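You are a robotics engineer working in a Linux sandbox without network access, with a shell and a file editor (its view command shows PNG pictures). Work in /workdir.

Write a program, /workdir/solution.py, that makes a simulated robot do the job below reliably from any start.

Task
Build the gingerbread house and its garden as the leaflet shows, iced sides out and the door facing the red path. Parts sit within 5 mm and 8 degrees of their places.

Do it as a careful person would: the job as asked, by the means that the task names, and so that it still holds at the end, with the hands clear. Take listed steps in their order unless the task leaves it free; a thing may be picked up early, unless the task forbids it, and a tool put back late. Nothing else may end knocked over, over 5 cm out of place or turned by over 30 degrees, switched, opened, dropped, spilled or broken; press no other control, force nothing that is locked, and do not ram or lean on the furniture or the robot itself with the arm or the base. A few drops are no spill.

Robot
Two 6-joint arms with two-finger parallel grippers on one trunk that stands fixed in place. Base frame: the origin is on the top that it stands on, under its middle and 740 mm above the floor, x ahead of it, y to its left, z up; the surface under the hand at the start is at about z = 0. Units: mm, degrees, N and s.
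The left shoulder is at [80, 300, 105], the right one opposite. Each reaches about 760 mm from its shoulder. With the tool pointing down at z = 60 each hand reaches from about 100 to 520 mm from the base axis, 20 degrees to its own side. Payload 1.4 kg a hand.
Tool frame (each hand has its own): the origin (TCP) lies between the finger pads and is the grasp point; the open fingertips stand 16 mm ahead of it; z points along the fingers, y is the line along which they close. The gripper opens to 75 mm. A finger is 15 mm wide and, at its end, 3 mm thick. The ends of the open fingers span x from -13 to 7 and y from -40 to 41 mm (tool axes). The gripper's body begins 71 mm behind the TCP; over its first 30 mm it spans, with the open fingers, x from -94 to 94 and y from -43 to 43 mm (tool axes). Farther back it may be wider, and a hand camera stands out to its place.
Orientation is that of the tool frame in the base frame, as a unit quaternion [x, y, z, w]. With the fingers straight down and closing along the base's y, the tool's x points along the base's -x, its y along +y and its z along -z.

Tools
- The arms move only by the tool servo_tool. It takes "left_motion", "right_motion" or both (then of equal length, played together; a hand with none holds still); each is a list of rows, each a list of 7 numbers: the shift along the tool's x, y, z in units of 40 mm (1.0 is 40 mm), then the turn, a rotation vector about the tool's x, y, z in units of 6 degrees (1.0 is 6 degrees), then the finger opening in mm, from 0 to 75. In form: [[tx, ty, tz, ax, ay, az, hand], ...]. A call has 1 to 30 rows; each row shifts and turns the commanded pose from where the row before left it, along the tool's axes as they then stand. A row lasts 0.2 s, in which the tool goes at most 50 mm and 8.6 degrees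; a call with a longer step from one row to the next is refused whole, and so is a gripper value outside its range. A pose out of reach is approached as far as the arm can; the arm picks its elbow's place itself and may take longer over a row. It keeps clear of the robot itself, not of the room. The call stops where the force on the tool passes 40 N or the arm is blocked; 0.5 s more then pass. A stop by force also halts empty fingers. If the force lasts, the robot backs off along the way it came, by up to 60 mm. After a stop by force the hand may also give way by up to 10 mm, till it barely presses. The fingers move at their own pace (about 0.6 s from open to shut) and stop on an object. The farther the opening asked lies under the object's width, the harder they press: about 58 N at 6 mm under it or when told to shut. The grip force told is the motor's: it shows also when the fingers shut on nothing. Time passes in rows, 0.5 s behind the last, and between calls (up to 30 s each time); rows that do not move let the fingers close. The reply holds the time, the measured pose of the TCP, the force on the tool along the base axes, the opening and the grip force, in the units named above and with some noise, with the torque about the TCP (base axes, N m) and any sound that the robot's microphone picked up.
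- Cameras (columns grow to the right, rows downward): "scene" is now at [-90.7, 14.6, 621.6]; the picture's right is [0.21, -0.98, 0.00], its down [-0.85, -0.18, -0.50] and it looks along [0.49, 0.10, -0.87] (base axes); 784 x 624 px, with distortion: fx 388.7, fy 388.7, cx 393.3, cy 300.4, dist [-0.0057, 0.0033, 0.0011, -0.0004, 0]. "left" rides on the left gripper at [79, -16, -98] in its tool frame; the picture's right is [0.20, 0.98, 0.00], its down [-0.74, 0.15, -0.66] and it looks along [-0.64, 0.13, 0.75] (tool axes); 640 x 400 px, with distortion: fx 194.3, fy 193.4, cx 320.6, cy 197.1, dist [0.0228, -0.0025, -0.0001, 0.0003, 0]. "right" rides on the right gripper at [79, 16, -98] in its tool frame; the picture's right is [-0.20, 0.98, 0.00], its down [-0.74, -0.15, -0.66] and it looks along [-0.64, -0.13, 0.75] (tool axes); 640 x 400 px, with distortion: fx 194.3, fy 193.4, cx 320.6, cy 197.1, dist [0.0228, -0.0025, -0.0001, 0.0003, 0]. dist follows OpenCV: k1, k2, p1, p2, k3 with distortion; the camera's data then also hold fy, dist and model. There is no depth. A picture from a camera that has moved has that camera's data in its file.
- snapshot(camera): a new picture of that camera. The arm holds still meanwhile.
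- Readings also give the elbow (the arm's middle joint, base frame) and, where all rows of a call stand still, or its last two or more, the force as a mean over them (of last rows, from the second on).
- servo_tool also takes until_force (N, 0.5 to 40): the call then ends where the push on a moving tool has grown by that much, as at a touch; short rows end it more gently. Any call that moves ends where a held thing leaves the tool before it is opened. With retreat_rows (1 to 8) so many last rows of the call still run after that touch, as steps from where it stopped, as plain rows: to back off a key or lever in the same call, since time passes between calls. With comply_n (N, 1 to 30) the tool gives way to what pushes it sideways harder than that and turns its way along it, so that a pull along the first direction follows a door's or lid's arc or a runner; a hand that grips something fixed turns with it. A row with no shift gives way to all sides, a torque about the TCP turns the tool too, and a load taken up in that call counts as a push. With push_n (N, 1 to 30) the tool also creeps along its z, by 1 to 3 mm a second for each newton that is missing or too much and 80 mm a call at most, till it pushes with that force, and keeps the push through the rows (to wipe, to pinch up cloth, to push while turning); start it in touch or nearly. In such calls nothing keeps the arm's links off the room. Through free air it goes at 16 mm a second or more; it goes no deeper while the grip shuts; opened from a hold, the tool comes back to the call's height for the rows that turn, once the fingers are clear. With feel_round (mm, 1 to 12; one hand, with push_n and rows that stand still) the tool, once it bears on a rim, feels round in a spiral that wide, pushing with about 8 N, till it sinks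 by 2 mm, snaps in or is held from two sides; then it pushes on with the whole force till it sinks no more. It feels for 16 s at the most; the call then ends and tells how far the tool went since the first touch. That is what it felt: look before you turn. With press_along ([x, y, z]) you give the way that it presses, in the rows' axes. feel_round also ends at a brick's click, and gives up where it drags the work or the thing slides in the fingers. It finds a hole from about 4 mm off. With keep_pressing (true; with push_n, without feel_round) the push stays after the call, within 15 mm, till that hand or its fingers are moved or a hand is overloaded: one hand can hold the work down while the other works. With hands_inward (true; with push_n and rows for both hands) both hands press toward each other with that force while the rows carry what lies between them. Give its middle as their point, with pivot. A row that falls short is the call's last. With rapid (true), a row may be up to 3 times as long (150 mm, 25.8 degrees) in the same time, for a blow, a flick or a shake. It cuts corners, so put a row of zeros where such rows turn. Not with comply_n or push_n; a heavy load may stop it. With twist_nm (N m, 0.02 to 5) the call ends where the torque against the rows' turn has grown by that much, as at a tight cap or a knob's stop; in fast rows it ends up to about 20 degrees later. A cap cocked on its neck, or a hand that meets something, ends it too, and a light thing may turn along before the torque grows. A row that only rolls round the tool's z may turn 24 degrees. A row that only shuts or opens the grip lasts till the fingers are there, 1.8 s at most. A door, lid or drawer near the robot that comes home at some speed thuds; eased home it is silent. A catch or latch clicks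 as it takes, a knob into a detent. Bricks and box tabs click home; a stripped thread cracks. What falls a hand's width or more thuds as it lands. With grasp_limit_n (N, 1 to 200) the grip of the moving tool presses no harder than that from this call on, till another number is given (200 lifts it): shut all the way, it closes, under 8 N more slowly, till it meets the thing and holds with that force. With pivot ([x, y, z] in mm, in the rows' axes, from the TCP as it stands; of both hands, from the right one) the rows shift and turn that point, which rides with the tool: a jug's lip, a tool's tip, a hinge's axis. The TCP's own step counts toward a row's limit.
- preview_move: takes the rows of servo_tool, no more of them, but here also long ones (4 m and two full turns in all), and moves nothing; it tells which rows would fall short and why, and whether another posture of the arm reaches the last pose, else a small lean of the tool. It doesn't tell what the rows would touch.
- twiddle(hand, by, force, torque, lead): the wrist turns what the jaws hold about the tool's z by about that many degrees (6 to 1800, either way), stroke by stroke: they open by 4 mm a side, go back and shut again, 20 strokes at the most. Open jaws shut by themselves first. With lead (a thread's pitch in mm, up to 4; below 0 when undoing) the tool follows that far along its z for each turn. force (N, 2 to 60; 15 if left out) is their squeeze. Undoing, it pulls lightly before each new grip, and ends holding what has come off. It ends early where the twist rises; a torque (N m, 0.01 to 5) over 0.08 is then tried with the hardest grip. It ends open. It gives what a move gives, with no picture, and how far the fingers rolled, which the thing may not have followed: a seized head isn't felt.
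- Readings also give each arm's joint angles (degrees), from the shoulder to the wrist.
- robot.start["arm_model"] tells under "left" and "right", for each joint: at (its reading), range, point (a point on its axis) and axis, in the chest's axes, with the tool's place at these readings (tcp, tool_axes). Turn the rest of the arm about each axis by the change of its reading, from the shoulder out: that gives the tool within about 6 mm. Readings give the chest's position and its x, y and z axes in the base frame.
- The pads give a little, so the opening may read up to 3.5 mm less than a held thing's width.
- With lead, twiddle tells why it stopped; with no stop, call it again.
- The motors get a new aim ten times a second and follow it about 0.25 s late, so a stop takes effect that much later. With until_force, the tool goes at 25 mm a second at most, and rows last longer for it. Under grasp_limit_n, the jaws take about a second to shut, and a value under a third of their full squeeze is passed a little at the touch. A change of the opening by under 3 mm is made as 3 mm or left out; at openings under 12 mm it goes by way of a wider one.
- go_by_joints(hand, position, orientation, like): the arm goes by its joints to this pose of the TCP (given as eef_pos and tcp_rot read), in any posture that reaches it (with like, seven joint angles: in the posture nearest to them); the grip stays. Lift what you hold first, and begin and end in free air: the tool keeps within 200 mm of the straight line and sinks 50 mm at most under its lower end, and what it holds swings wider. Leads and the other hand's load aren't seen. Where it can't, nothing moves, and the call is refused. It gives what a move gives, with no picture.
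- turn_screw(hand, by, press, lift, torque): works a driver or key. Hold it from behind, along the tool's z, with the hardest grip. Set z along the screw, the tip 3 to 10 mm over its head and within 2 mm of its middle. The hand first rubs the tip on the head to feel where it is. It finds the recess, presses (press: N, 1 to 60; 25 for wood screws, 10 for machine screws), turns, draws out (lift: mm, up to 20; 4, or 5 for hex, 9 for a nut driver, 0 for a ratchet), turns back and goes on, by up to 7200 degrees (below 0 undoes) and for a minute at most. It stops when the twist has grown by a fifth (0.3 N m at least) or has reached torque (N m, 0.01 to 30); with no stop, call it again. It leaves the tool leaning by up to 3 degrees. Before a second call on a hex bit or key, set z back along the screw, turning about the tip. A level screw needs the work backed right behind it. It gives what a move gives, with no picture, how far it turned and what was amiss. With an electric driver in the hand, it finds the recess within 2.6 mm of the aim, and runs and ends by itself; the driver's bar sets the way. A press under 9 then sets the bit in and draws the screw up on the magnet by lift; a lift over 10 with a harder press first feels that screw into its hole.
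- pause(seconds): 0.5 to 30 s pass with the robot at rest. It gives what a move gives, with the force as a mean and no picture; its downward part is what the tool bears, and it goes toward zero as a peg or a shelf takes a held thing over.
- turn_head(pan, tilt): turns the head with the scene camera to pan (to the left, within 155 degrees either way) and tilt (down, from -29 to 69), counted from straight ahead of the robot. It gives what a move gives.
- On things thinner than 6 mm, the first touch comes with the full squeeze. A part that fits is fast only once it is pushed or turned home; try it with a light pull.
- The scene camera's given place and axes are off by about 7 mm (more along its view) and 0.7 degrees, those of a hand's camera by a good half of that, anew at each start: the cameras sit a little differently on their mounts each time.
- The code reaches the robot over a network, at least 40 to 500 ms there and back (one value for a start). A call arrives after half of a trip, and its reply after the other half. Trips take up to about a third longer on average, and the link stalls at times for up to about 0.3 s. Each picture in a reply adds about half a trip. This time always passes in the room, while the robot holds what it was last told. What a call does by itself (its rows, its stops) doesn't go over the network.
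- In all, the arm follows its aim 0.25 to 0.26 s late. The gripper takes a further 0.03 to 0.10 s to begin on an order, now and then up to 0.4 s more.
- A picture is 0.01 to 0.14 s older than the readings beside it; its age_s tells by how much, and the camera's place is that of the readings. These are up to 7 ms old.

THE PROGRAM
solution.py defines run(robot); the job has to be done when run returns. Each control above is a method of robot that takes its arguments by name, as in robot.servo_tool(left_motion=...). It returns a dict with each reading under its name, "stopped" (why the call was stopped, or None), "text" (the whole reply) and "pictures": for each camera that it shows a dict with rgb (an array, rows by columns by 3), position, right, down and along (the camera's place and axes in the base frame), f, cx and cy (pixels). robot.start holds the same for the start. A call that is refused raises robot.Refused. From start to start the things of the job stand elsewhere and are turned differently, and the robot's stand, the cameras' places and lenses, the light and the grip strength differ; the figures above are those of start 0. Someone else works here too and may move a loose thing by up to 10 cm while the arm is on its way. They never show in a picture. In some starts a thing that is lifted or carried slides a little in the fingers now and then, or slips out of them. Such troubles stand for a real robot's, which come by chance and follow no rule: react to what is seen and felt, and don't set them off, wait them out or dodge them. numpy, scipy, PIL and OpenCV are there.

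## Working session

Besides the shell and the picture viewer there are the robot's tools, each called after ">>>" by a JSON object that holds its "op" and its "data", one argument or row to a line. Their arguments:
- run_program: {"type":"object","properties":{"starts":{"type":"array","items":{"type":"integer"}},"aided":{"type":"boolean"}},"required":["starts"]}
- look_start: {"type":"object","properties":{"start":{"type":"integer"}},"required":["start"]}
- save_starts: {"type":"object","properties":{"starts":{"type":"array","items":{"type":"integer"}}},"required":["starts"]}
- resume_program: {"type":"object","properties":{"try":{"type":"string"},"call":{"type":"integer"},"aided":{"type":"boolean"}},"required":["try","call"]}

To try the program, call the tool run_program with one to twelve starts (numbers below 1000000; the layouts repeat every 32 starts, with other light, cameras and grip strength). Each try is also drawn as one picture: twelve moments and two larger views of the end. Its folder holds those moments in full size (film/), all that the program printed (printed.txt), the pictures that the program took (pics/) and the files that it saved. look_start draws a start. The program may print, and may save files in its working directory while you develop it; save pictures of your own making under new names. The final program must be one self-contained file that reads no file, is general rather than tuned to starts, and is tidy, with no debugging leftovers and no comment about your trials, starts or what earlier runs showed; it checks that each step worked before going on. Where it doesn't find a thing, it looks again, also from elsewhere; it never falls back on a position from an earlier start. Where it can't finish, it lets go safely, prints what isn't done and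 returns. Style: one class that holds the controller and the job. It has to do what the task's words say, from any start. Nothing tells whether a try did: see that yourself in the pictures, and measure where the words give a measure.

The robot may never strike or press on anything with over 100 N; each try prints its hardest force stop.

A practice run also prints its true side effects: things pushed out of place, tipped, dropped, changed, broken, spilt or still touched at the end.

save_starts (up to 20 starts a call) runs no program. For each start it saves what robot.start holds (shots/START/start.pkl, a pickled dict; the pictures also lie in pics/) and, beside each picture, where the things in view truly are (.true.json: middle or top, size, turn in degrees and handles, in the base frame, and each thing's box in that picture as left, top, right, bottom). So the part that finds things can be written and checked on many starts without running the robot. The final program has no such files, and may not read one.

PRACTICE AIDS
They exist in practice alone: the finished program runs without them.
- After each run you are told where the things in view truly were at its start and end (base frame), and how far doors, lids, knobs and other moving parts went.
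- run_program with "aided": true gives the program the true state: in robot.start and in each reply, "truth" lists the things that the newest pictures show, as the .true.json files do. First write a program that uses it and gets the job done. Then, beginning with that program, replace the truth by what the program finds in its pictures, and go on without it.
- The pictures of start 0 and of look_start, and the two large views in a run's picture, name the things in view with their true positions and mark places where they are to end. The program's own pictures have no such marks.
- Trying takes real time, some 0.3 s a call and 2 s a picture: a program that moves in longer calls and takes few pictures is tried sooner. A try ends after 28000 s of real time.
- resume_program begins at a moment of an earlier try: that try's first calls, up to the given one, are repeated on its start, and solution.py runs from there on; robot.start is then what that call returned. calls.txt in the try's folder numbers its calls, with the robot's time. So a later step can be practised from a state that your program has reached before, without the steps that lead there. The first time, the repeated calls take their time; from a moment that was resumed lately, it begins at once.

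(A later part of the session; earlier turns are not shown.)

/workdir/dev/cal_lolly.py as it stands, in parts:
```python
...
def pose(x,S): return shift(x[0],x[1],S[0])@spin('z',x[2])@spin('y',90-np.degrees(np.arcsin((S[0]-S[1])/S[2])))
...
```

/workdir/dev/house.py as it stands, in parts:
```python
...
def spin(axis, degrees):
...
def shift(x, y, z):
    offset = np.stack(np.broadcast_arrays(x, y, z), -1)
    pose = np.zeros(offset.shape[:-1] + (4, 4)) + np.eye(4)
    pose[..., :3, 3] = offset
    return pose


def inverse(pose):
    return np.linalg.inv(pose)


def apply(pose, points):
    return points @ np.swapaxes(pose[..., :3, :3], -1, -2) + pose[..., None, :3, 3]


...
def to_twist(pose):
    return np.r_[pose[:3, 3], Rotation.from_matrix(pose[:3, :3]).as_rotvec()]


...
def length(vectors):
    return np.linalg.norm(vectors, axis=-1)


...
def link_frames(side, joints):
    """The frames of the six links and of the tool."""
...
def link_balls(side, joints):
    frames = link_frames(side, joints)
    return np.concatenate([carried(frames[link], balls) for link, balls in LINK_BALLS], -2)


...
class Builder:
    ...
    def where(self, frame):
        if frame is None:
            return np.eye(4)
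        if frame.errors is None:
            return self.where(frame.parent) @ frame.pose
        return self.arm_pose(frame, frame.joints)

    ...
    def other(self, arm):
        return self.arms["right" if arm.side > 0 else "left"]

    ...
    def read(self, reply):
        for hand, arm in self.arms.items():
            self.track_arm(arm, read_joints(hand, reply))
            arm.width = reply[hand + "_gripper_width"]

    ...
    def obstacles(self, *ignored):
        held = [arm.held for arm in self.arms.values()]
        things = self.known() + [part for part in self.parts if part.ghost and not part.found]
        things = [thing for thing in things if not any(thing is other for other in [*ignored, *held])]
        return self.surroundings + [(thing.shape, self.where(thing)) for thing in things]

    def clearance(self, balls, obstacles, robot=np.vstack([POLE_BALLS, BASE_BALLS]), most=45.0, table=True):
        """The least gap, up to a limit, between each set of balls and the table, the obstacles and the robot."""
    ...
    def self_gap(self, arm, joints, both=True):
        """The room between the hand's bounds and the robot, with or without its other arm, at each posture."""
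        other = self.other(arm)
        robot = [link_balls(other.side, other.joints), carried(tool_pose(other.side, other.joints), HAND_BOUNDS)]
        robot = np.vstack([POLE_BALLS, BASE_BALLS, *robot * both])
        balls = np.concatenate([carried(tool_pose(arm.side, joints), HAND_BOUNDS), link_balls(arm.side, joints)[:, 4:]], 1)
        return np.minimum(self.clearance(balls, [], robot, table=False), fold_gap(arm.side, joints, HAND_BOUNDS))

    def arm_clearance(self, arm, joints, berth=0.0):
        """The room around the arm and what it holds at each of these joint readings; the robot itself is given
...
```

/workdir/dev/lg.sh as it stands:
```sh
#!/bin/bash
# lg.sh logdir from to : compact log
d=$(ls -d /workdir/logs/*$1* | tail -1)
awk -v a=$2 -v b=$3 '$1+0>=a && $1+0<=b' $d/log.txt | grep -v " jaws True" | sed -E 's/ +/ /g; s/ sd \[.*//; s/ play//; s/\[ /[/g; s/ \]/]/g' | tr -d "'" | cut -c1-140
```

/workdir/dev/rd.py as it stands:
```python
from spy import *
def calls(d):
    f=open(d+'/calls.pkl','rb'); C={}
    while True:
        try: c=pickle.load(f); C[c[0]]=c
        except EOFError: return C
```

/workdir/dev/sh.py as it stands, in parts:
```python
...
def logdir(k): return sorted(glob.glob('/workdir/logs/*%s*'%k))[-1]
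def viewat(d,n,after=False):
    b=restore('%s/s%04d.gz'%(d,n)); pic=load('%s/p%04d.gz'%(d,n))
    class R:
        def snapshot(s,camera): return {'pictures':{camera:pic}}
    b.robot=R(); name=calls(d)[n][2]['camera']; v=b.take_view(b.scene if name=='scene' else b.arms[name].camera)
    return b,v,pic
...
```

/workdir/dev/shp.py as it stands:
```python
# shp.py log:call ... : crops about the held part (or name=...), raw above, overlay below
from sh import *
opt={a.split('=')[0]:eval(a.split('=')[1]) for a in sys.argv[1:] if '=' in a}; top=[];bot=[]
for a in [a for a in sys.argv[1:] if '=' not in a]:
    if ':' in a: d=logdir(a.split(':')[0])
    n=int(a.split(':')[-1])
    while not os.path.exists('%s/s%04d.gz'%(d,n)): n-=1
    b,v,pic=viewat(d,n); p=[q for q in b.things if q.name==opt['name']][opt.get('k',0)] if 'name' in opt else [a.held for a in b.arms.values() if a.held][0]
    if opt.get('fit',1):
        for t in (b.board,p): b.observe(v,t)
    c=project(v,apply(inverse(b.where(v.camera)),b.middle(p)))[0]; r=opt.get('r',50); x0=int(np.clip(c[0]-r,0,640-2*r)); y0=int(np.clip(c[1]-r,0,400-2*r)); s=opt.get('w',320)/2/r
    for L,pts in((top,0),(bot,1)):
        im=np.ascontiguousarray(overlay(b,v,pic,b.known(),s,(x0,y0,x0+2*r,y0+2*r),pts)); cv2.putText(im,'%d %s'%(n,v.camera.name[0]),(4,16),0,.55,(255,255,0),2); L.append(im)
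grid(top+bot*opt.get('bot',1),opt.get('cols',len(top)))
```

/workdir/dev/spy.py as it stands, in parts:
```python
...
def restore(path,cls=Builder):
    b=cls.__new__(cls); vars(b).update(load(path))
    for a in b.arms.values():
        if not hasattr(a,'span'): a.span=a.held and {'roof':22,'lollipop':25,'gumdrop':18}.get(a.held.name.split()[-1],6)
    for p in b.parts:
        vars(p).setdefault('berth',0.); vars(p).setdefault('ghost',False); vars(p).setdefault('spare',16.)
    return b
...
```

```bash
cd /workdir/dev; cat > seatstat.py <<'E'
from sh import *
import collections
S=collections.defaultdict(list)
NAME={'side wall':'wall','roof panel':'roof','lower tree half':'lower tree','upper tree half':'upper tree','garden fence':'fence','gingerbread man':'man'}
for k in '7741 7697 7712 7717 7732 7721 4872 4896 4892 4886'.split():
    d=logdir(k); C=calls(d); b=restore(d+'/end.gz'); yaw=to_twist(b.where(b.board))[5]/DEGREE; got={}
    for n in sorted(C):
        T=C[n][3].get('truth') or []; B=[t for t in T if t['name']=='snow board']
        if not B: continue
        Bp=shift(*B[0]['centre'])@shift(0,0,9)@spin('z',yaw)
        for t in T:
            p=apply(inverse(Bp),np.array(t['centre']))[0]
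            for s in b.seats:
                if s.form==NAME.get(t['name'],t['name']):
                    m=apply(s.pose,(SHAPES[s.form].low+SHAPES[s.form].high)/2)[0]
                    if length(p-m)<7 and (t['tilt']<1.5 or 'roof' in s.form or 'stick' in s.form): got.setdefault(s.name,[]).append(p-s.pose[:3,3])
    for s,v in got.items():
        if len(v)>15: S[s].append(np.median(v,0))
    print(k,'board est-true',b.where(b.board)[:3,3]-Bp[:3,3],'yaw %.1f'%yaw,B[0]['yaw']+90 if B else '',B[0]['size'] if B else '')
for s,v in S.items(): print('%-22s'%s,len(v),np.mean(v,0),np.std(v,0))
E
python seatstat.py
```

```text
7741 board est-true [-1.7 -4.4  0.3] yaw -3.4 -3.0 [276.0, 212.0, 18.0]
7697 board est-true [-7.4  0.6  0.4] yaw -0.5 0.0 [276.0, 212.0, 18.0]
7712 board est-true [-7.9 -5.7  0.3] yaw -8.4 -7.0 [276.0, 212.0, 18.0]
7717 board est-true [ 0.1 -4.5  0.4] yaw 8.7 9.0 [276.0, 212.0, 18.0]
7732 board est-true [-3.5  2.4  0.3] yaw 1.4 2.0 [276.0, 212.0, 18.0]
7721 board est-true [8.8 2.1 0.3] yaw 0.8 0.0 [276.0, 212.0, 18.0]
4872 board est-true [7.4 6.6 0.2] yaw 3.2 2.0 [276.0, 212.0, 18.0]
4896 board est-true [-5.  -1.3  0.6] yaw -2.5 -2.0 [276.0, 212.0, 18.0]
4892 board est-true [ 5.5 -0.5  0.5] yaw 0.3 0.0 [276.0, 212.0, 18.0]
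4886 board est-true [-1.2 -1.1  0.2] yaw 4.5 5.0 [276.0, 212.0, 18.0]
left wall              10 [-1.4  0.1 24. ] [0.8 0.8 0. ]
right wall             10 [-0.8  0.2 24. ] [0.8 0.6 0. ]
back gable             10 [-1.4 -0.1 52. ] [0.5 1.4 0. ]
left lower tree half   6 [-1.2 -0.6 23. ] [2.1 1.6 0. ]
right lower tree half  7 [-1.1  0.9 23. ] [1.2 1.4 0. ]
right upper tree half  7 [-1.2  1.1 41. ] [1.3 1.4 0. ]
left upper tree half   6 [-1.2 -0.2 41. ] [2.1 1.7 0. ]
front gable            9 [-2.5 -0.3 52. ] [0.6 1.1 0. ]
yellow gumdrop         7 [-0.4 -0.  -0.3] [1.4 0.6 0.2]
purple gumdrop         5 [-0.7  0.4 -0.3] [1.3 0.4 0.2]
green gumdrop          5 [-0.1  1.1 -0.3] [1.3 1.1 0.2]
left roof panel        5 [-1.3  5.8  4. ] [0.6 0.5 0. ]
right roof panel       3 [-0.3 -4.7  4. ] [1.  0.4 0. ]
candy stick            3 [-0.5  0.6 -1.5] [1.1 0.5 0. ]
left fence             5 [-0.6  0.  11. ] [0.9 1.7 0. ]
right fence            4 [-0.3  0.3 11. ] [1.1 1.5 0. ]
gingerbread man        4 [-0.5 -0.9 21. ] [0.4 1.5 0. ]
red lollipop           2 [ -1.5   0.3 -22.5] [0.5 0.1 0. ]
orange lollipop        2 [ -1.4   0.6 -22.5] [0.4 0.4 0. ]
```

```bash
cd /workdir/dev; python - <<'E'
from rd import *
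C=calls('/workdir/logs/30222720_7732')
print({t['name']:t['size'] for t in C[519][3]['truth']})
E
./lg.sh 7732 500 522 | cut -c1-130; python shp.py 7732:517 521 979 982 r=150 w=640 cols=2 bot=0
```

```text
{'snow board': [276.0, 212.0, 18.0], 'front gable': [110.0, 10.0, 126.0], 'side wall': [111.0, 7.0, 70.0], 'roof panel': [94.0, 158.0, 25.0], 'lower tree half': [56.0, 7.0, 70.0], 'upper tree half': [56.0, 7.0, 82.0], 'garden fence': [48.0, 7.0, 46.0], 'back gable': [110.0, 7.0, 126.0], 'gingerbread man': [40.0, 7.0, 65.0], 'candy stick': [150.0, 12.0, 12.0], 'red lollipop': [25.0, 25.0, 68.0]}
 500 settle glide left 12 at [176.2 485. 40.6] lag [-0.3 -0.6 -0.7] F [-0.1 -0.6 0.] w 37.4 
 501 see left roof True [n312 q0.87 e144 b-0,0, n314 q0.87 e147 b-1,0] d [-0.4 -0.2 -0. -0. 0. -0.1]
 502 grip pick left 1 at [176.3 485.2 40.7] lag [-0. -0.7 -0.6] F [-0.6 0.9 0.5] w 20.4 
 503 settle glide left 13 at [175.2 485.6 58.8] lag [-1.2 -0.1 -2.4] F [-0.6 0. -1.] w 20.2 
 504 see left roof True [n291 q0.88 e139 b-0,0,-0, n294 q0.88 e141 b-0,0,-0] d [-0.3 0. 0. 0. 0. 0.1]
 506 settle travel left 25 at [355.2 229.3 140.2] lag [0.7 1.1 -0.5] F [0.6 0.9 -0.9] w 20.2 
 507 see left board True [n75 q0.75 e26 b-0,-0, n76 q0.76 e27 b-0,-0] d [-1.6 -1. 0.2 -0.1 0.2 -0.1]
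 507 see left back gable True [n33 q0.69 e9 b-1,0, n44 q0.75 e15 b0,0] d [1.6 -1.5 2.6 -1.7 -0.2 0.8]
 507 see left front gable True [n37 q0.79 e13 b-0,-0, n38 q0.82 e15 b-0,0] d [-0.8 -0. 0.1 0.2 -0.1 0.2]
 507 see left roof True [n292 q0.84 e127 b-0,0,-0, n298 q0.84 e131 b-0,0,-0] d [-0.1 -0. 0. -0.1 -0. 0.]
 509 travel reaches right 24 at [388.2 169.5 199.5] lag [0.4 -6.3 6.] F [-0.2 -2.3 -0.1] w 31.9 
 510 see right board True [n128 q0.73 e41 b-1,0, n128 q0.74 e43 b-1,0] d [-0.6 1.9 0.5 0.1 -0.1 0.2]
 510 see right back gable True [n60 q0.67 e14 b-1,0, n63 q0.71 e16 b-2,0] d [-1.4 -0.1 -1.7 0.1 0.1 0.1]
 510 see right front gable True [n94 q0.70 e26 b1,1, n92 q0.76 e31 b1,1] d [-0. 0.2 0.4 -0.1 -0. 0.2]
 510 see right roof True [n182 q0.79 e66 b0,0,-0, n184 q0.78 e65 b0,0,-0] d [-0.2 0.1 0.5 0.1 0.4 0.1]
 511 second_opinion insert right 24 at [216. -485.2 226.3] lag [1.3 -3.4 1.4] F [2.8 -0.8 4.2] w 31.9 
 512 see left board True [n82 q0.78 e30 b-1,0, n82 q0.80 e33 b-0,0] d [0.3 0.1 0.4 -0.1 -0. 0.1]
 512 see left back gable True [n43 q0.72 e14 b0,-0, n42 q0.70 e13 b0,0] d [0. 0.2 0.1 -0. 0.1 -0.]
 512 see left front gable True [n37 q0.80 e13 b-0,0, n38 q0.82 e15 b-0,0] d [-0.1 -0.1 0.1 0. 0.1 -0.1]
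 512 see left roof True [n295 q0.83 e126 b-0,0,-1, n298 q0.84 e130 b-0,-0,-0] d [-0.3 -0.1 -0.2 -0.1 -0.1 -0.1]
 513 settle glide left 11 at [354.3 219.1 128.3] lag [0.4 1. -0.9] F [-0.9 0.3 -0.7] w 20.2 
 514 see left board True [n70 q0.78 e26 b-1,0, n73 q0.81 e29 b-0,0] d [0.3 -0.2 0.6 -0.2 0. 0.1]
 514 see left back gable True [n45 q0.70 e13 b-0,-0, n45 q0.76 e16 b-1,-0] d [-0.6 0.3 -0.2 0.1 -0. -0.3]
 514 see left front gable True [n37 q0.81 e14 b-0,-0, n37 q0.84 e16 b-0,0] d [-0.3 -0. 0. 0. 0.1 0.]
 514 see left roof True [n294 q0.84 e128 b-0,0,-1, n295 q0.85 e130 b-0,-0,-0] d [-0. -0. -0. -0. -0.1 0.]
 515 settle glide left 9 at [353.9 218.9 127.2] lag [0. 0.7 -1.9] F [0.5 -0.3 -1.4] w 20.2 
 516 see left board True [n76 q0.80 e30 b-1,0, n75 q0.81 e30 b-1,0] d [0.3 -0. 0.1 -0. 0. 0.1]
 516 see left back gable True [n46 q0.70 e13 b0,-1, n39 q0.79 e15 b-0,-0] d [-0.1 0.2 -0.2 0.1 -0.1 0.]
 516 see left front gable True [n39 q0.78 e14 b-0,-0, n32 q0.85 e14 b-0,0] d [-0.1 -0. 0. 0. 0. -0.]
 516 see left roof True [n295 q0.84 e128 b-0,-0,-1, n295 q0.84 e128 b-0,-0,-0] d [0. -0. -0. -0. -0. 0.]
 517 settle glide left 9 at [353.6 217.7 129.4] lag [-0.2 -0.5 0.3] F [1. 0.5 -0.1] w 20.2 
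 518 see left board True [n69 q0.77 e25 b-1,0, n72 q0.76 e26 b-1,-0] d [-0.3 -0.3 0.1 -0. 0. -0.1]
 518 see left back gable True [n39 q0.63 e8 b-0,-1, n45 q0.69 e13 b-0,0] d [0.7 1.1 0.6 0. -0.6 0.6]
 518 see left front gable True [n36 q0.82 e14 b-0,0, n34 q0.83 e14 b-0,0] d [-0.1 -0.1 0. 0. 0.1 -0.]
 518 see left roof True [n294 q0.84 e128 b-0,-0,-1, n295 q0.84 e129 b-0,-0,-0] d [0. 0. -0. -0. -0. 0.]
 519 settle glide left 16 at [354. 210.3 123.6] lag [0.5 1.6 3.6] F [3.3 4. 1.6] w 20.3 
 519 height [6.2 7.] of 11 [-1.7 -0.5 6.6 -0.4 0.1 -0.]
 520 settle glide left 10 at [354. 207.7 122.7] lag [0.3 1.7 5.6] F [-2.8 1.8 1.2] w 20.4 
 520 height [3.4 4.8] of 11 [-3. -0.5 4.1 -0.7 0.4 -0.1]
 521 see left board True [n76 q0.80 e30 b-1,0, n76 q0.80 e30 b-1,-0] d [-0.1 -0.6 0.3 -0.1 -0. -0.1]
 521 see left roof True [n288 q0.59 e53 b-0,-0,-0, n291 q0.80 e113 b-0,0,-1] d [0.7 -0.3 -0.4 -1.5 -2.2 -0.1]
 521 height [2.4 6.9] of 11 [-2. -0.5 4.6 -2.2 -1.9 -0.1]
 522 settle glide left 13 at [352.6 217.6 130.5] lag [-0.9 -0.5 0.9] F [2.1 1.3 -0.6] w 20.3 
```

View /tmp/v.png

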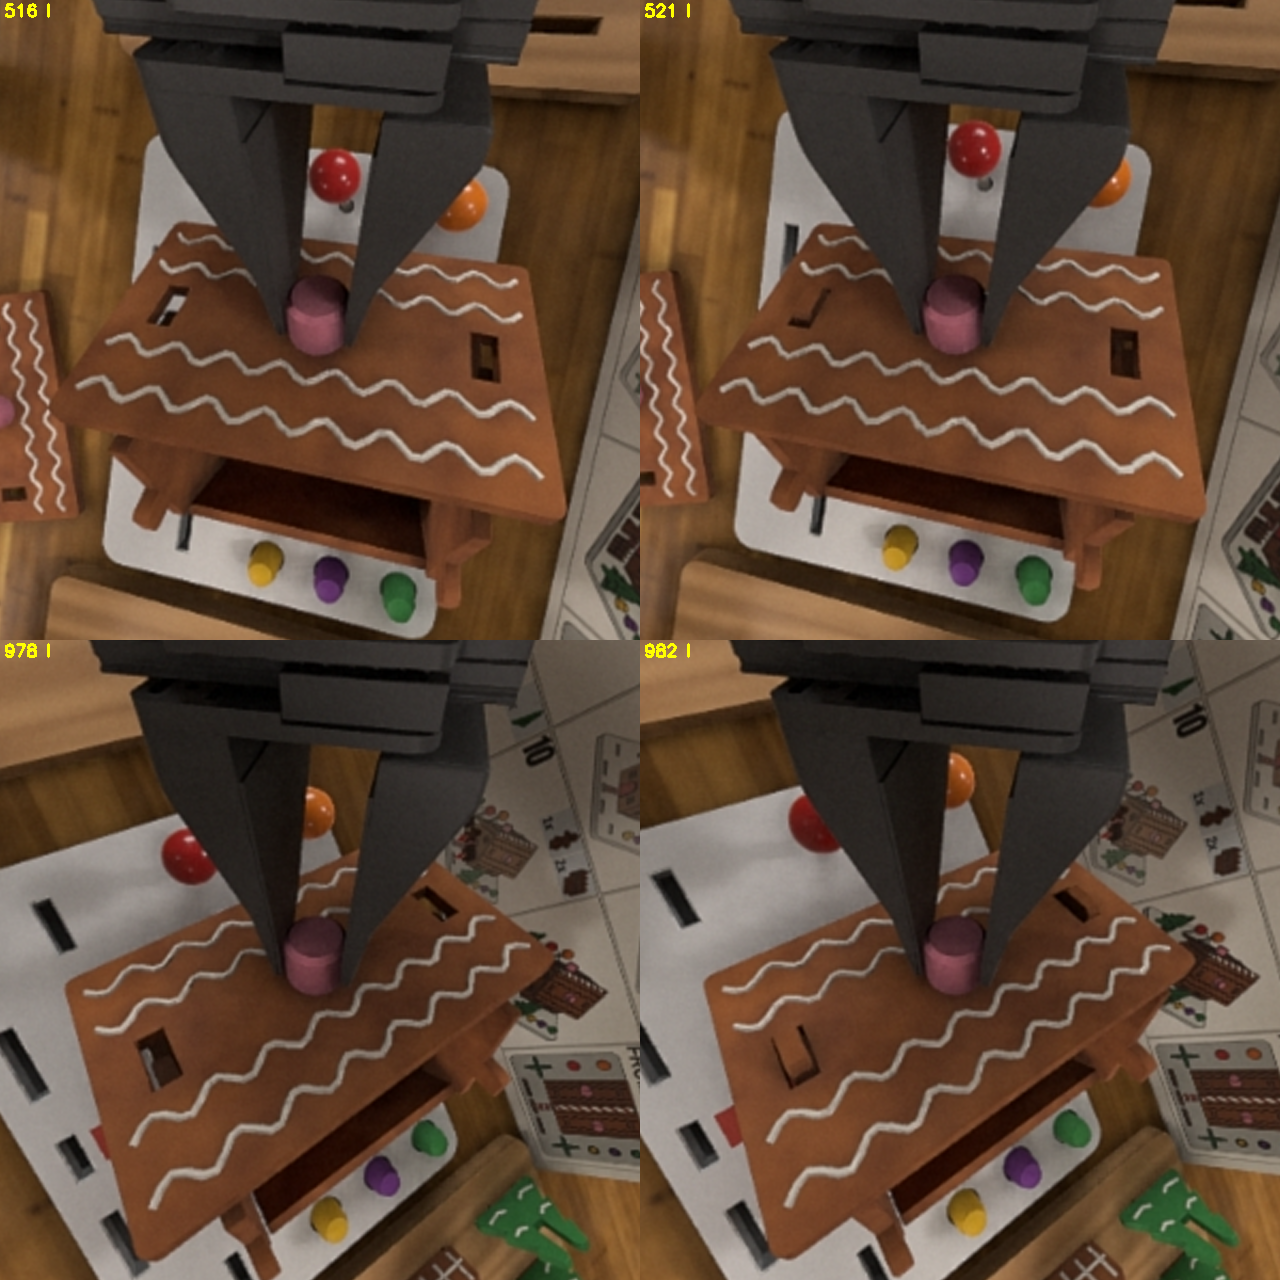

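```bash
cd /workdir/dev; ./lg.sh 7721 436 492 | grep -v "board True" | cut -c1-125 | awk 'NR<=48'; python - <<'E'
from rd import *
C=calls('/workdir/logs/30222706_7721')
last=None
for n in range(440,492):
    r=C[n][3]
    t=[x for x in (r.get('truth') or []) if 'red' in x['name']]
    s=t and (t[0]['centre'],t[0]['yaw'],t[0]['tilt'])
    if s!=last: print(n,s); last=s
print(C[486][3]['text'][-700:]); print(C[485][3]['text'][-500:])
E
```

```text
 437 settle travel right 43 at [165.2 -176.5 38.5] lag [0.7 -1.4 -0.8] F [0. -0.6 -1.] w 3.3 
 438 see right red lollipop True [n44 q0.70 e12 b0,0,-0, n44 q0.70 e13 b0,0,-0] d [-0.6 0.1 -0.4 -0.2 -0. -0.6]
 439 settle glide right 11 at [164.3 -176.8 22.7] lag [0.2 -2.1 -0.9] F [-0.3 -0.4 -0.4] w 3.3 
 440 see right red lollipop True [n45 q0.84 e19 b0,0,-0, n45 q0.84 e19 b0,0,0] d [-0.2 0. -0.1 -0.1 -0.1 -0.7]
 441 settle glide right 9 at [164.3 -175.1 23.1] lag [0.3 -0.7 -0.5] F [-0.7 0.1 0.4] w 3.3 
 442 see right red lollipop True [n45 q0.84 e19 b0,0,-0, n44 q0.84 e19 b0,0,0] d [-0.1 0. -0. -0. -0. -0.9]
 443 settle glide right 9 at [165.5 -174.1 23.8] lag [1.5 0.1 0.2] F [-1.3 0.1 -0.2] w 3.3 
 444 see right red lollipop True [n45 q0.84 e19 b0,0,-0, n49 q0.84 e21 b0,-0,0] d [-0. 0. -0. -0. -0. -0.5]
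 445 settle glide right 9 at [164.1 -173.8 23.3] lag [-0. 0.2 -0.1] F [1.5 0.8 -0.4] w 3.3 
 446 settle glide right 11 at [165.7 -172.7 19.7] lag [1.7 1.5 2.1] F [1.3 0.6 2.6] w 3.3 
 446 height [1.2] of 0 [-1.2 -2.3 0.1 0.1 -0.1 -0.3]
 447 see right red lollipop True [n47 q0.77 e16 b1,-0,0, n46 q0.81 e18 b1,-0,0] d [-0.1 0. -0.1 -0. 0. -0.6]
 447 height [1.3] of 0 [-1.5 -3.3 -0.9 -0. -0. -1.1]
 447 release red lollipop table err [-1.5 -3.3 -0.9 -0. -0. -1.1]
 448 grip release right 1 at [162.2 -176.2 20.3] lag [-1.9 -2. 3.1] F [0. -0.1 2.1] w 19.2 
 449 settle glide right 13 at [164.2 -174.5 52.9] lag [0. -0.4 0.5] F [-0.2 -2.2 -1.2] w 19.3 
449 t897 PUT red lollipop > table [-1.5 -3.3 -0.9 -0. -0. -1.1]
450 t897 MOVE red lollipop [158.1 -164.2 10.1]
 452 travel reaches right 5 at [178.7 -144.9 94.4] lag [-1.4 1.1 0.6] F [0.5 -1.1 0.3] w 19.3 
 453 found red lollipop right [153.4 -157.2 1.2]
 455 travel reaches right 14 at [182.6 -132.9 76.1] lag [-0.1 -0.4 -1.] F [0.5 -2.9 -1.5] w 19.3 
 456 see right red lollipop True [n110 q0.59 e17 b-2,-1, n99 q0.59 e16 b-2,-0] d [-8.4 -0.2 -6.2 -0. 1.5 -1.6]
 458 travel reaches right 13 at [178.9 -169.3 92.1] lag [0.9 0.6 1.2] F [1.6 0.9 2.4] w 19.3 
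 459 see right red lollipop True [n107 q0.60 e20 b-2,-1, n105 q0.63 e22 b-2,-1] d [0.3 -0.4 -0.1 -0.2 1.4 -0.9]
459 t908 plan red lollipop right cost 6.4 spare 16 0.6s
 462 settle travel right 35 at [139.7 -145.9 54.3] lag [0.2 1.6 -0.2] F [0.3 1. -0.9] w 41.2 
 463 see right red lollipop True [n98 q0.60 e17 b-2,-1, n97 q0.62 e20 b-2,-1] d [-0.4 1.8 -0.3 -0.4 -0.5 -0.5]
 464 settle glide right 13 at [142.2 -145.3 23.4] lag [1.7 1.5 2.3] F [1.9 -2.1 2.1] w 41.2 
 465 see right red lollipop True [n108 q0.57 e16 b-2,-1, n106 q0.45 e4 b-1,-1] d [-0.4 0.7 0.5 -0.2 -0.2 -0.2]
 466 settle glide right 9 at [141.8 -144.2 22.4] lag [1.6 2.5 1.6] F [1.2 -2.1 0.8] w 41.2 
 467 grip pick right 1 at [141.8 -144.2 22.4] lag [1.6 2.5 1.6] F [1.6 -1.1 1.3] w 15.8 
 468 grip pick right 1 at [141.8 -144.2 22.4] lag [1.6 2.5 1.6] F [1.7 -2.1 0.7] w 40.8 
 469 settle glide right 13 at [139.3 -146.7 52.2] lag [-0.4 -0.4 -1.4] F [-0.1 -0.8 -0.4] w 40.8 
469 t931 TROUBLE the fingers missed the red lollipop
470 t931 MOVE red lollipop [157.2 -163.6 9.3]
 472 travel reaches right 13 at [183.5 -134.8 95.6] lag [-1.9 2.7 1.] F [0.5 2.7 0.] w 40.8 
 473 found red lollipop right [160.9 -160.6 6.4]
 475 travel reaches right 16 at [186.1 -199.2 92.5] lag [2.1 1.4 -0.2] F [0.4 1.9 0.7] w 40.8 
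 476 see right red lollipop True [n105 q0.59 e19 b-2,-1, n106 q0.61 e21 b-1,-1] d [0.7 -0.6 -1.5 0.4 0.4 -0.5]
 478 travel reaches right 7 at [162.7 -126.8 92.2] lag [-2.2 -2.7 -3.] F [0.1 -2.7 -0.9] w 40.8 
 479 see right red lollipop True [n96 q0.62 e19 b-2,-1, n94 q0.61 e18 b-2,-1] d [0. 0.3 -0.8 -0.1 -1.3 0.1]
479 t943 plan red lollipop right cost 9.1 spare 16 0.8s
 482 settle travel right 31 at [144.3 -142.5 52.5] lag [0.2 0.5 0.4] F [0.2 0.4 0.1] w 40.8 
 483 see right red lollipop True [n98 q0.62 e20 b-2,-0, n97 q0.68 e26 b-2,-0] d [-0. 0.3 0.4 0.3 0.2 0.2]
 484 settle glide right 13 at [144.8 -138.8 20.8] lag [0.7 4.2 1.4] F [1. -1.9 2.1] w 40.8 
 485 see right red lollipop True [n105 q0.56 e14 b-3,-1, n103 q0.73 e31 b-2,-1] d [-3.2 0.4 0.2 0.9 -3.4 -14.7]
 486 settle glide right 17 at [148.3 -139.7 23.2] lag [0. 0. 0.] F [4.4 5.4 8.8] w 40.9 
486 t958 TROUBLE the right arm stopped: a pose was out of reach
440 ([146.0, -169.0, 11.0], -139.0, 81)
441 ([147.0, -167.0, 12.0], -140.0, 80)
443 ([148.0, -166.0, 13.0], -140.0, 81)
445 ([146.0, -166.0, 12.0], -139.0, 80)
446 ([147.0, -165.0, 9.0], -139.0, 80)
448 ([147.0, -165.0, 8.0], -139.0, 81)
467 ([150.0, -164.0, 8.0], -142.0, 81)
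468 ([150.0, -163.0, 8.0], -142.0, 81)
46.9, 353.1]
right_eef_pos: [155.6, -153.5, 27.7]
right_tcp_rot: [0.86, -0.417, 0.273, 0.112]
right_force: [4.4, 5.4, 8.8]
right_wrist_torque: [0.26, 0.28, -0.08]
right_gripper_width: 40.9
right_grip_force: 0.7
right_joint angles: [87.5, 13.1, 0.0, 128.8, 64.2, 113.3, -35.3]
right_elbow: [63.0, -220.1, 362.1]
right hand out of reach, approached as far as the arm can: row 5 (row 5: the arm would meet the robot's body; short by 9.0 mm and 3.0 degrees)
right joints allow a turn about the tool's z of: [160.0, 0.0]
the right forearm leant on something, up to 12 N
chest position: [-0.1, 0.0, 105.0]
chest axes: [[1.0, 0.0, 0.0], [0.0, 1.0, -0.0001], [0.0, 0.0001, 1.0]]
head pan, tilt: [-19.8, 54.3]
taken
```

```bash
cd /workdir/dev; python - <<'E'
from rd import *
C=calls('/workdir/logs/30222706_7721')
for n in list(range(480,496))+list(range(512,522)):
    r=C[n][3]; k=C[n][2]
    print(n,C[n][1][:7],len(k.get('right_motion',[])),r.get('right_joint angles'),[l[:170] for l in r['text'].split('\n') if 'reach' in l or 'leant' in l or 'meet' in l])
import glob,collections
for d in sorted(glob.glob('/workdir/logs/30222*')):
    C=calls(d); print(d[-4:],[(n,l[4:]) for n in C for l in C[n][3]['text'].split('\n') if 'leant' in l][:12])
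    X=collections.Counter(re.sub(r'[-\d.]+','#',l)[:70] for n in C for l in C[n][3]['text'].split('\n') if ':' not in l[:28]) if (re:=__import__('re')) else 0
    print('   ',[(k,v) for k,v in X.items() if 'joints allow' not in k and 'leant' not in k][:12])
E
```

```text
480 preview 25 None ['every row is in reach']
481 servo_t 30 [87.0, 11.2, 0.0, 124.0, 74.5, 110.3, -40.6] []
482 servo_t 1 [87.2, 11.2, 0.0, 124.0, 74.5, 110.3, -40.4] []
483 snapsho 0 None []
484 servo_t 13 [87.1, 14.8, 0.0, 127.3, 66.1, 110.3, -40.6] ['the right forearm leant on something, up to 5 N']
485 snapsho 0 None []
486 servo_t 17 [87.5, 13.1, 0.0, 128.8, 64.2, 113.3, -35.3] ["right hand out of reach, approached as far as the arm can: row 5 (row 5: the arm would meet the robot's body; short by 9.0 mm and 3.0 degrees)", 'the right forearm leant on something, up to 12 N']
487 snapsho 0 None []
488 preview 27 None ['every row is in reach']
489 servo_t 27 [87.5, 13.1, 0.0, 128.8, 64.2, 113.3, -35.2] ["right hand out of reach, approached as far as the arm can: row 1 (row 1: the arm would meet the robot's body; short by 5.0 mm and 1.0 degrees)", 'the right forearm leant on something, up to 12 N']
490 snapsho 0 None []
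491 preview 22 None ['every row is in reach']
492 servo_t 22 [87.5, 13.0, 0.0, 128.8, 64.2, 113.3, -35.2] ["right hand out of reach, approached as far as the arm can: row 1 (row 1: the arm would meet the robot's body; short by 11.0 mm and 1.0 degrees)", 'the right forearm leant on something, up to 11 N']
493 snapsho 0 None []
494 preview 30 None ['every row is in reach']
495 servo_t 30 [87.5, 13.0, 0.0, 128.8, 64.2, 113.3, -35.2] ["right hand out of reach, approached as far as the arm can: row 1 (row 1: the arm would meet the robot's body; short by 10.0 mm and 1.0 degrees)", 'the right forearm leant on something, up to 11 N']
512 preview 30 None ['every row is in reach']
513 servo_t 30 [87.5, 13.1, 0.0, 128.8, 64.2, 114.0, -34.5] ["right hand out of reach, approached as far as the arm can: row 1 (row 1: the arm would meet the robot's body; short by 11.0 mm and 1.0 degrees)", 'the right forearm leant on something, up to 11 N']
514 snapsho 0 None []
515 preview 30 None ['every row is in reach']
516 servo_t 30 [87.5, 13.1, 0.0, 128.8, 64.2, 114.0, -34.5] ["right hand out of reach, approached as far as the arm can: row 1 (row 1: the arm would meet the robot's body; short by 10.0 mm and 1.0 degrees)", 'the right forearm leant on something, up to 11 N']
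517 snapsho 0 None []
518 preview 30 None ['every row is in reach']
519 servo_t 30 [87.5, 13.1, 0.0, 128.8, 64.2, 114.0, -34.5] ["right hand out of reach, approached as far as the arm can: row 1 (row 1: the arm would meet the robot's body; short by 10.0 mm and 1.0 degrees)", 'the right forearm leant on something, up to 11 N']
520 snapsho 0 None []
521 preview 30 None ['every row is in reach']
7697 [(1483, 'left forearm leant on something, up to 4 N'), (1485, 'left forearm leant on something, up to 6 N'), (1487, 'left forearm leant on something, up to 8 N'), (1489, 'left forearm leant on something, up to 9 N'), (1491, 'left forearm leant on something, up to 10 N'), (1492, 'left forearm leant on something, up to 15 N'), (1493, 'left forearm leant on something, up to 18 N'), (1494, 'left forearm leant on something, up to 18 N'), (1496, 'left forearm leant on something, up to 13 N'), (1498, 'left forearm leant on something, up to 14 N'), (1500, 'left forearm leant on something, up to 17 N'), (1502, 'left forearm leant on something, up to 18 N')]
    [('every row is in reach', 244), ('taken', 827)]
7712 []
    [('every row is in reach', 145), ('taken', 382)]
7717 [(1010, 'right forearm leant on something, up to 7 N')]
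    [('every row is in reach', 137), ('taken', 410)]
7721 [(464, 'right forearm leant on something, up to 6 N'), (466, 'right forearm leant on something, up to 10 N'), (467, 'right forearm leant on something, up to 4 N'), (469, 'right forearm leant on something, up to 8 N'), (484, 'right forearm leant on something, up to 5 N'), (486, 'right forearm leant on something, up to 12 N'), (489, 'right forearm leant on something, up to 12 N'), (492, 'right forearm leant on something, up to 11 N'), (495, 'right forearm leant on something, up to 11 N'), (498, 'right forearm leant on something, up to 11 N'), (501, 'right forearm leant on something, up to 11 N'), (504, 'right forearm leant on something, up to 12 N')]
    [('every row is in reach', 113), ('taken', 258), ('right hand out of reach, approached as far as the arm can: row # (row ', 12)]
7732 []
    [('every row is in reach', 284), ('taken', 671)]
7741 []
    [('every row is in reach', 149), ('taken', 500)]
```

```bash
cd /workdir/dev; ./lg.sh 7732 1278 1340 | grep -E "red lolli|travel|glide|^[0-9]" | cut -c1-120; python - <<'E'
from rd import *
for k in ('30222720_7732','30222706_7697'):
  C=calls('/workdir/logs/'+k); last={}
  for n in range(1059 if '7732' in k else 1090,len(C)):
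    for t in C[n][3].get('truth') or []:
        if t['name'] in('red lollipop','orange lollipop'): continue
        key=t['name']; L=last.setdefault(key,[])
        near=[p for p in L if length(np.array(p)-t['centre'])<4]
        if not near:
            if n>1280 and (k[-1]=='2' or 'roof' not in key): print(k[-4:],n,key,t['centre'],t['tilt'],end='; ')
            L.append(t['centre'])
  print()
E
```

```text
1278 t2514 PUT man > gingerbread man [-0.2 -0.9 -0.1 0.4 -0.1 1.1]
1278 t2514 CHECK
 1281 travel park right 31 at [213.6 -477.6 227.7] lag [-0.5 2.5 3.1] F [1.2 2.8 -0.3] w 21.4 
 1283 travel reaches left 27 at [229.8 82.6 115.5] lag [-0.9 -0.1 4.6] F [0.8 -0.2 1.9] w 22.3 
 1284 see left red lollipop True [n81 q0.25 e-12 b0,-0, n82 q0.57 e10 b-1,-1] d [0.5 -2.7 -4.2 14.8 6.4 4.3]
 1287 travel reaches left 8 at [207.7 113.8 115.5] lag [-1.2 -0. 1.2] F [0.5 -2.1 2.7] w 22.3 
 1290 travel reaches left 16 at [375.6 27.2 113.9] lag [-3.2 -0.1 1.5] F [-4.2 2.5 -1.5] w 22.3 
 1291 see left red lollipop None [] d [-0. 0. 0. 0. 0. 0.]
 1294 travel reaches left 19 at [339.2 399.1 98.5] lag [-1.2 -0.9 4.] F [1.3 1.3 2.8] w 22.3 
 1296 see left red lollipop True [n81 q0.65 e16 b-1,-1, n83 q0.67 e22 b-1,-1] d [-6.3 -2.1 2.1 -1.1 2.6 -0.5]
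 1298 travel reaches left 12 at [334.7 316.8 97.1] lag [-0.4 -0.5 0.8] F [2.2 2.6 0.8] w 22.3 
 1299 see left red lollipop True [n67 q0.61 e13 b-0,-1, n64 q0.71 e19 b-0,-1] d [0.8 0.8 -2.4 -3.4 -2.5 -0.4]
 1301 travel reaches left 8 at [329.2 331.6 75.2] lag [-2.3 -1.1 -2.8] F [-1.1 -2.7 -1.4] w 22.3 
 1302 see left red lollipop True [n81 q0.69 e21 b-1,-1, n82 q0.70 e23 b-0,-0] d [-1.1 -0.8 2.4 4.1 -7.3 -1.1]
 1304 travel reaches left 9 at [362.4 306.5 107.2] lag [-1.9 -0.2 -5.2] F [2.6 1.7 -1.7] w 22.3 
 1305 see left red lollipop True [n81 q0.65 e19 b-1,-1, n81 q0.67 e22 b-0,-0] d [0.1 -0.1 0.2 0.3 -0.5 -0.7]
1305 t2556 TROUBLE the red lollipop does not sit in its place
1306 t2556 MOVE red lollipop [338.4 265.5 40.2]
 1308 travel reaches left 11 at [376.6 324.9 77.6] lag [-0.3 -0.1 2.7] F [-1.3 -0.4 1.1] w 22.3 
 1309 found red lollipop left [344.9 238.1 49.]
 1311 travel reaches left 11 at [346.2 275.2 137.2] lag [3.3 0.4 1.5] F [2.3 -0.1 1.1] w 22.3 
 1312 see left red lollipop True [n93 q0.64 e20 b0,0, n88 q0.69 e24 b1,1] d [-8.4 2.5 0.2 -1.3 -2.3 -1.3]
 1314 travel reaches left 9 at [397.7 281.6 124.1] lag [-2.6 -0.8 0.4] F [-4.3 0.4 -2.] w 22.3 
 1315 see left red lollipop True [n85 q0.69 e23 b-0,-0, n85 q0.69 e24 b-0,0] d [-1.8 3.3 -0.4 -0.4 -0.3 0.5]
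1315 t2568 plan red lollipop left cost 5.9 spare 16 0.8s
 1317 settle travel left 21 at [337. 265.1 97.4] lag [-0.8 -0.4 -0.4] F [1.6 1.4 -0.3] w 41.2 
 1318 see left red lollipop True [n52 q0.67 e12 b-0,-2, n42 q0.71 e12 b-1,-1] d [2.2 -0.7 -1.5 -0.2 -0.4 -0.]
 1319 settle glide left 13 at [336.4 266.1 64.7] lag [-1.1 0.4 0.1] F [-1.7 -1.3 -0.6] w 41.2 
 1320 see left red lollipop True [n32 q0.75 e10 b-1,-1, n32 q0.75 e11 b-0,-1] d [0.7 0.6 -0.1 -0. -0.1 -0.3]
 1321 settle glide left 9 at [336.7 266.6 64.6] lag [-0.9 0.2 -0.2] F [-1.6 -0.2 0.3] w 41.2 
 1323 settle glide left 13 at [335.9 265.7 83.5] lag [-1.7 -0.5 -1.5] F [0. -0.9 0.3] w 22.0 
 1324 see left red lollipop True [n26 q0.64 e4 b-1,-1,-0, n29 q0.67 e8 b-0,-1,0] d [0.7 0. -0.5 -0.3 -0.1 -0.6]
 1327 settle travel left 49 at [344.6 266.9 99.8] lag [0. 0.7 -0.4] F [-0.8 -0.1 -0.7] w 22.0 
 1328 see left red lollipop True [n29 q0.77 e10 b-0,-0,0, n30 q0.86 e13 b-0,-1,1] d [-0.1 0.3 0.9 -1.1 1. -0.]
 1329 settle glide left 11 at [346. 266.4 85.2] lag [1.4 -0.1 1.2] F [0. -1.3 -0.3] w 22.0 
 1330 see left red lollipop True [n25 q0.84 e11 b-0,-1,0, n31 q0.87 e14 b-0,-1,1] d [-0.1 0.1 0.4 0. -0.1 -0.]
 1331 settle glide left 9 at [345.7 266.8 83.3] lag [1.2 0.6 -0.1] F [-0.9 -1.5 -0.7] w 22.0 
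 1332 see left red lollipop True [n25 q0.89 e12 b-0,-1,1, n30 q0.91 e15 b-0,-1,1] d [-0. 0.1 0.4 0. -0.1 0.1]
 1333 settle glide left 9 at [343.8 266.4 82.2] lag [-0.7 0.3 -0.8] F [0.5 0.4 0.4] w 21.8 
 1334 see left red lollipop True [n25 q0.88 e12 b-0,-1,1, n30 q0.89 e14 b-0,-1,1] d [-0. 0. 0.1 0. -0. 0.]
 1335 settle glide left 9 at [345.1 267. 82.8] lag [0.5 0.8 -0.2] F [-0.4 0.6 -1.4] w 21.8 
 1336 settle glide left 16 at [345.6 266.2 72.3] lag [0.9 -0.1 2.2] F [0.2 1.2 -1.1] w 21.8 
 1337 settle glide left 10 at [345.1 266.8 66.7] lag [0.5 0.7 0.8] F [0.5 0.5 0.] w 21.8 
 1338 see left red lollipop True [n25 q0.85 e11 b-0,-1,1, n28 q0.87 e13 b-0,-0,1] d [-0. 0. 0. 0. -0. 0.]
 1338 release red lollipop red lollipop err [0.5 1.3 0.4 -0.1 0.1 0.2]
 1340 settle glide left 14 at [343.9 267.5 103.] lag [-0.9 0.9 -0.2] F [-0.8 -0.1 -0.7] w 37.8 
7732 1371 lower tree half [221.0, 299.0, 23.0] 80; 7732 1371 upper tree half [227.0, 329.0, 29.0] 79; 7732 1371 roof panel [302.0, 312.0, 13.0] 180; 7732 1371 candy stick [356.0, 121.0, 120.0] 174; 7732 1393 roof panel [306.0, 311.0, 12.0] 179; 7732 1479 roof panel [301.0, 319.0, 12.0] 180; 7732 1607 yellow gumdrop [337.0, 42.0, 21.0] 0; 7732 1685 purple gumdrop [376.0, 44.0, 21.0] 0; 7732 1688 green gumdrop [417.0, 44.0, 21.0] 0; 
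7697 1700 yellow gumdrop [349.0, 50.0, 21.0] 0; 7697 1741 purple gumdrop [387.0, 50.0, 21.0] 0; 7697 1741 green gumdrop [428.0, 51.0, 21.0] 0; 7697 1997 back gable [437.0, 158.0, 69.0] 4; 7697 2047 back gable [443.0, 158.0, 69.0] 10; 
```

```bash
cd /workdir/dev; python - <<'E'
from sh import *
ims=[]
for k,n in (('7721',464),('7721',486),('7697',1483),('7697',1493),('7717',1010)):
    d=logdir(k); C=calls(d); m=max(i for i in range(n) if os.path.exists('%s/s%04d.gz'%(d,i))); b=restore('%s/s%04d.gz'%(d,m)); b.read(C[n][3])
    a=b.arms['left' if k=='7697' else 'right']; F=link_frames(a.side,a.joints)
    print(k,n,a.joints,[f[:3,3].round() for f in F[2:]],'self',b.self_gap(a,a.joints[None]),'clear',b.arm_clearance(a,a.joints[None]),C[n][3][a.name+'_force'],'other',b.other(a).joints.round())
    L=link_balls(a.side,a.joints); print('   links',np.array([b.clearance(L[None,i:i+1],b.obstacles())[0] for i in range(len(L))]).round())
b,v,pic=viewat(logdir('7721'),487); cv2.imwrite('/tmp/v.png',np.asarray(pic['rgb'],np.uint8)[...,::-1])
E
```

```text
7721 464 [ 88.1   8.7 131.7  63.8  19.6 -44.7] [array([  62., -240.,  366.]), array([ 69., -38., 215.]), array([ 68., -68., 148.]), array([ 68., -68., 148.]), array([ 150., -160.,   27.])] self [20.5] clear [4.1] [1.9, -2.1, 2.1] other [ 50. -20. 100.  70.   0.  -0.]
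   links [-36.   1.  39.  45.  45.  45.  45.  45.  45.  45.  45.  45.  45.  45.  44.  44.]
7721 486 [ 87.5  13.1 128.8  64.2  23.3 -35.3] [array([  63., -220.,  362.]), array([ 72., -22., 206.]), array([ 71., -55., 140.]), array([ 71., -55., 140.]), array([ 156., -153.,   28.])] self [27.7] clear [1.8] [4.4, 5.4, 8.8] other [ 50. -20. 100.  70.   0.  -0.]
   links [-35.   2.  40.  45.  45.  45.  45.  45.  45.  45.  45.  45.  45.  45.  41.  38.]
7697 1483 [ 17.6  33.  114.2  81.5  80.1 -47.6] [array([216., 349., 326.]), array([391., 405., 153.]), array([338., 388., 104.]), array([338., 388., 104.]), array([373., 221., 129.])] self [45.] clear [-6.7] [-1.3, -1.5, 0.2] other [-50. -20. 100.  70.  -0.   0.]
   links [-32.   6.  44.  45.  45.  45.  45.  45.  45.  45.  45.  45.  45.  45.  45.  45.]
7697 1493 [ 17.5  33.  114.6  80.7  81.5 -48.8] [array([216., 349., 326.]), array([390., 404., 152.]), array([337., 387., 103.]), array([337., 387., 103.]), array([375., 222., 130.])] self [45.] clear [-6.7] [1.8, -0.2, 7.7] other [-50. -20. 100.  70.  -0.   0.]
   links [-32.   6.  44.  45.  45.  45.  45.  45.  45.  45.  45.  45.  45.  45.  45.  43.]
7717 1010 [81.1 52.8 29.5 71.5 53.4 54.4] [array([ 96., -73., 265.]), array([132., 159., 357.]), array([137., 192., 291.]), array([137., 192., 291.]), array([253., 207., 165.])] self [42.6] clear [17.5] [-0.5, 5.6, 2.1] other [ 50. -20. 100.  70.   1.   0.]
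   links [-31.   7.  45.  45.  45.  45.  45.  45.  45.  45.  45.  45.  45.  45.  45.  45.]
```

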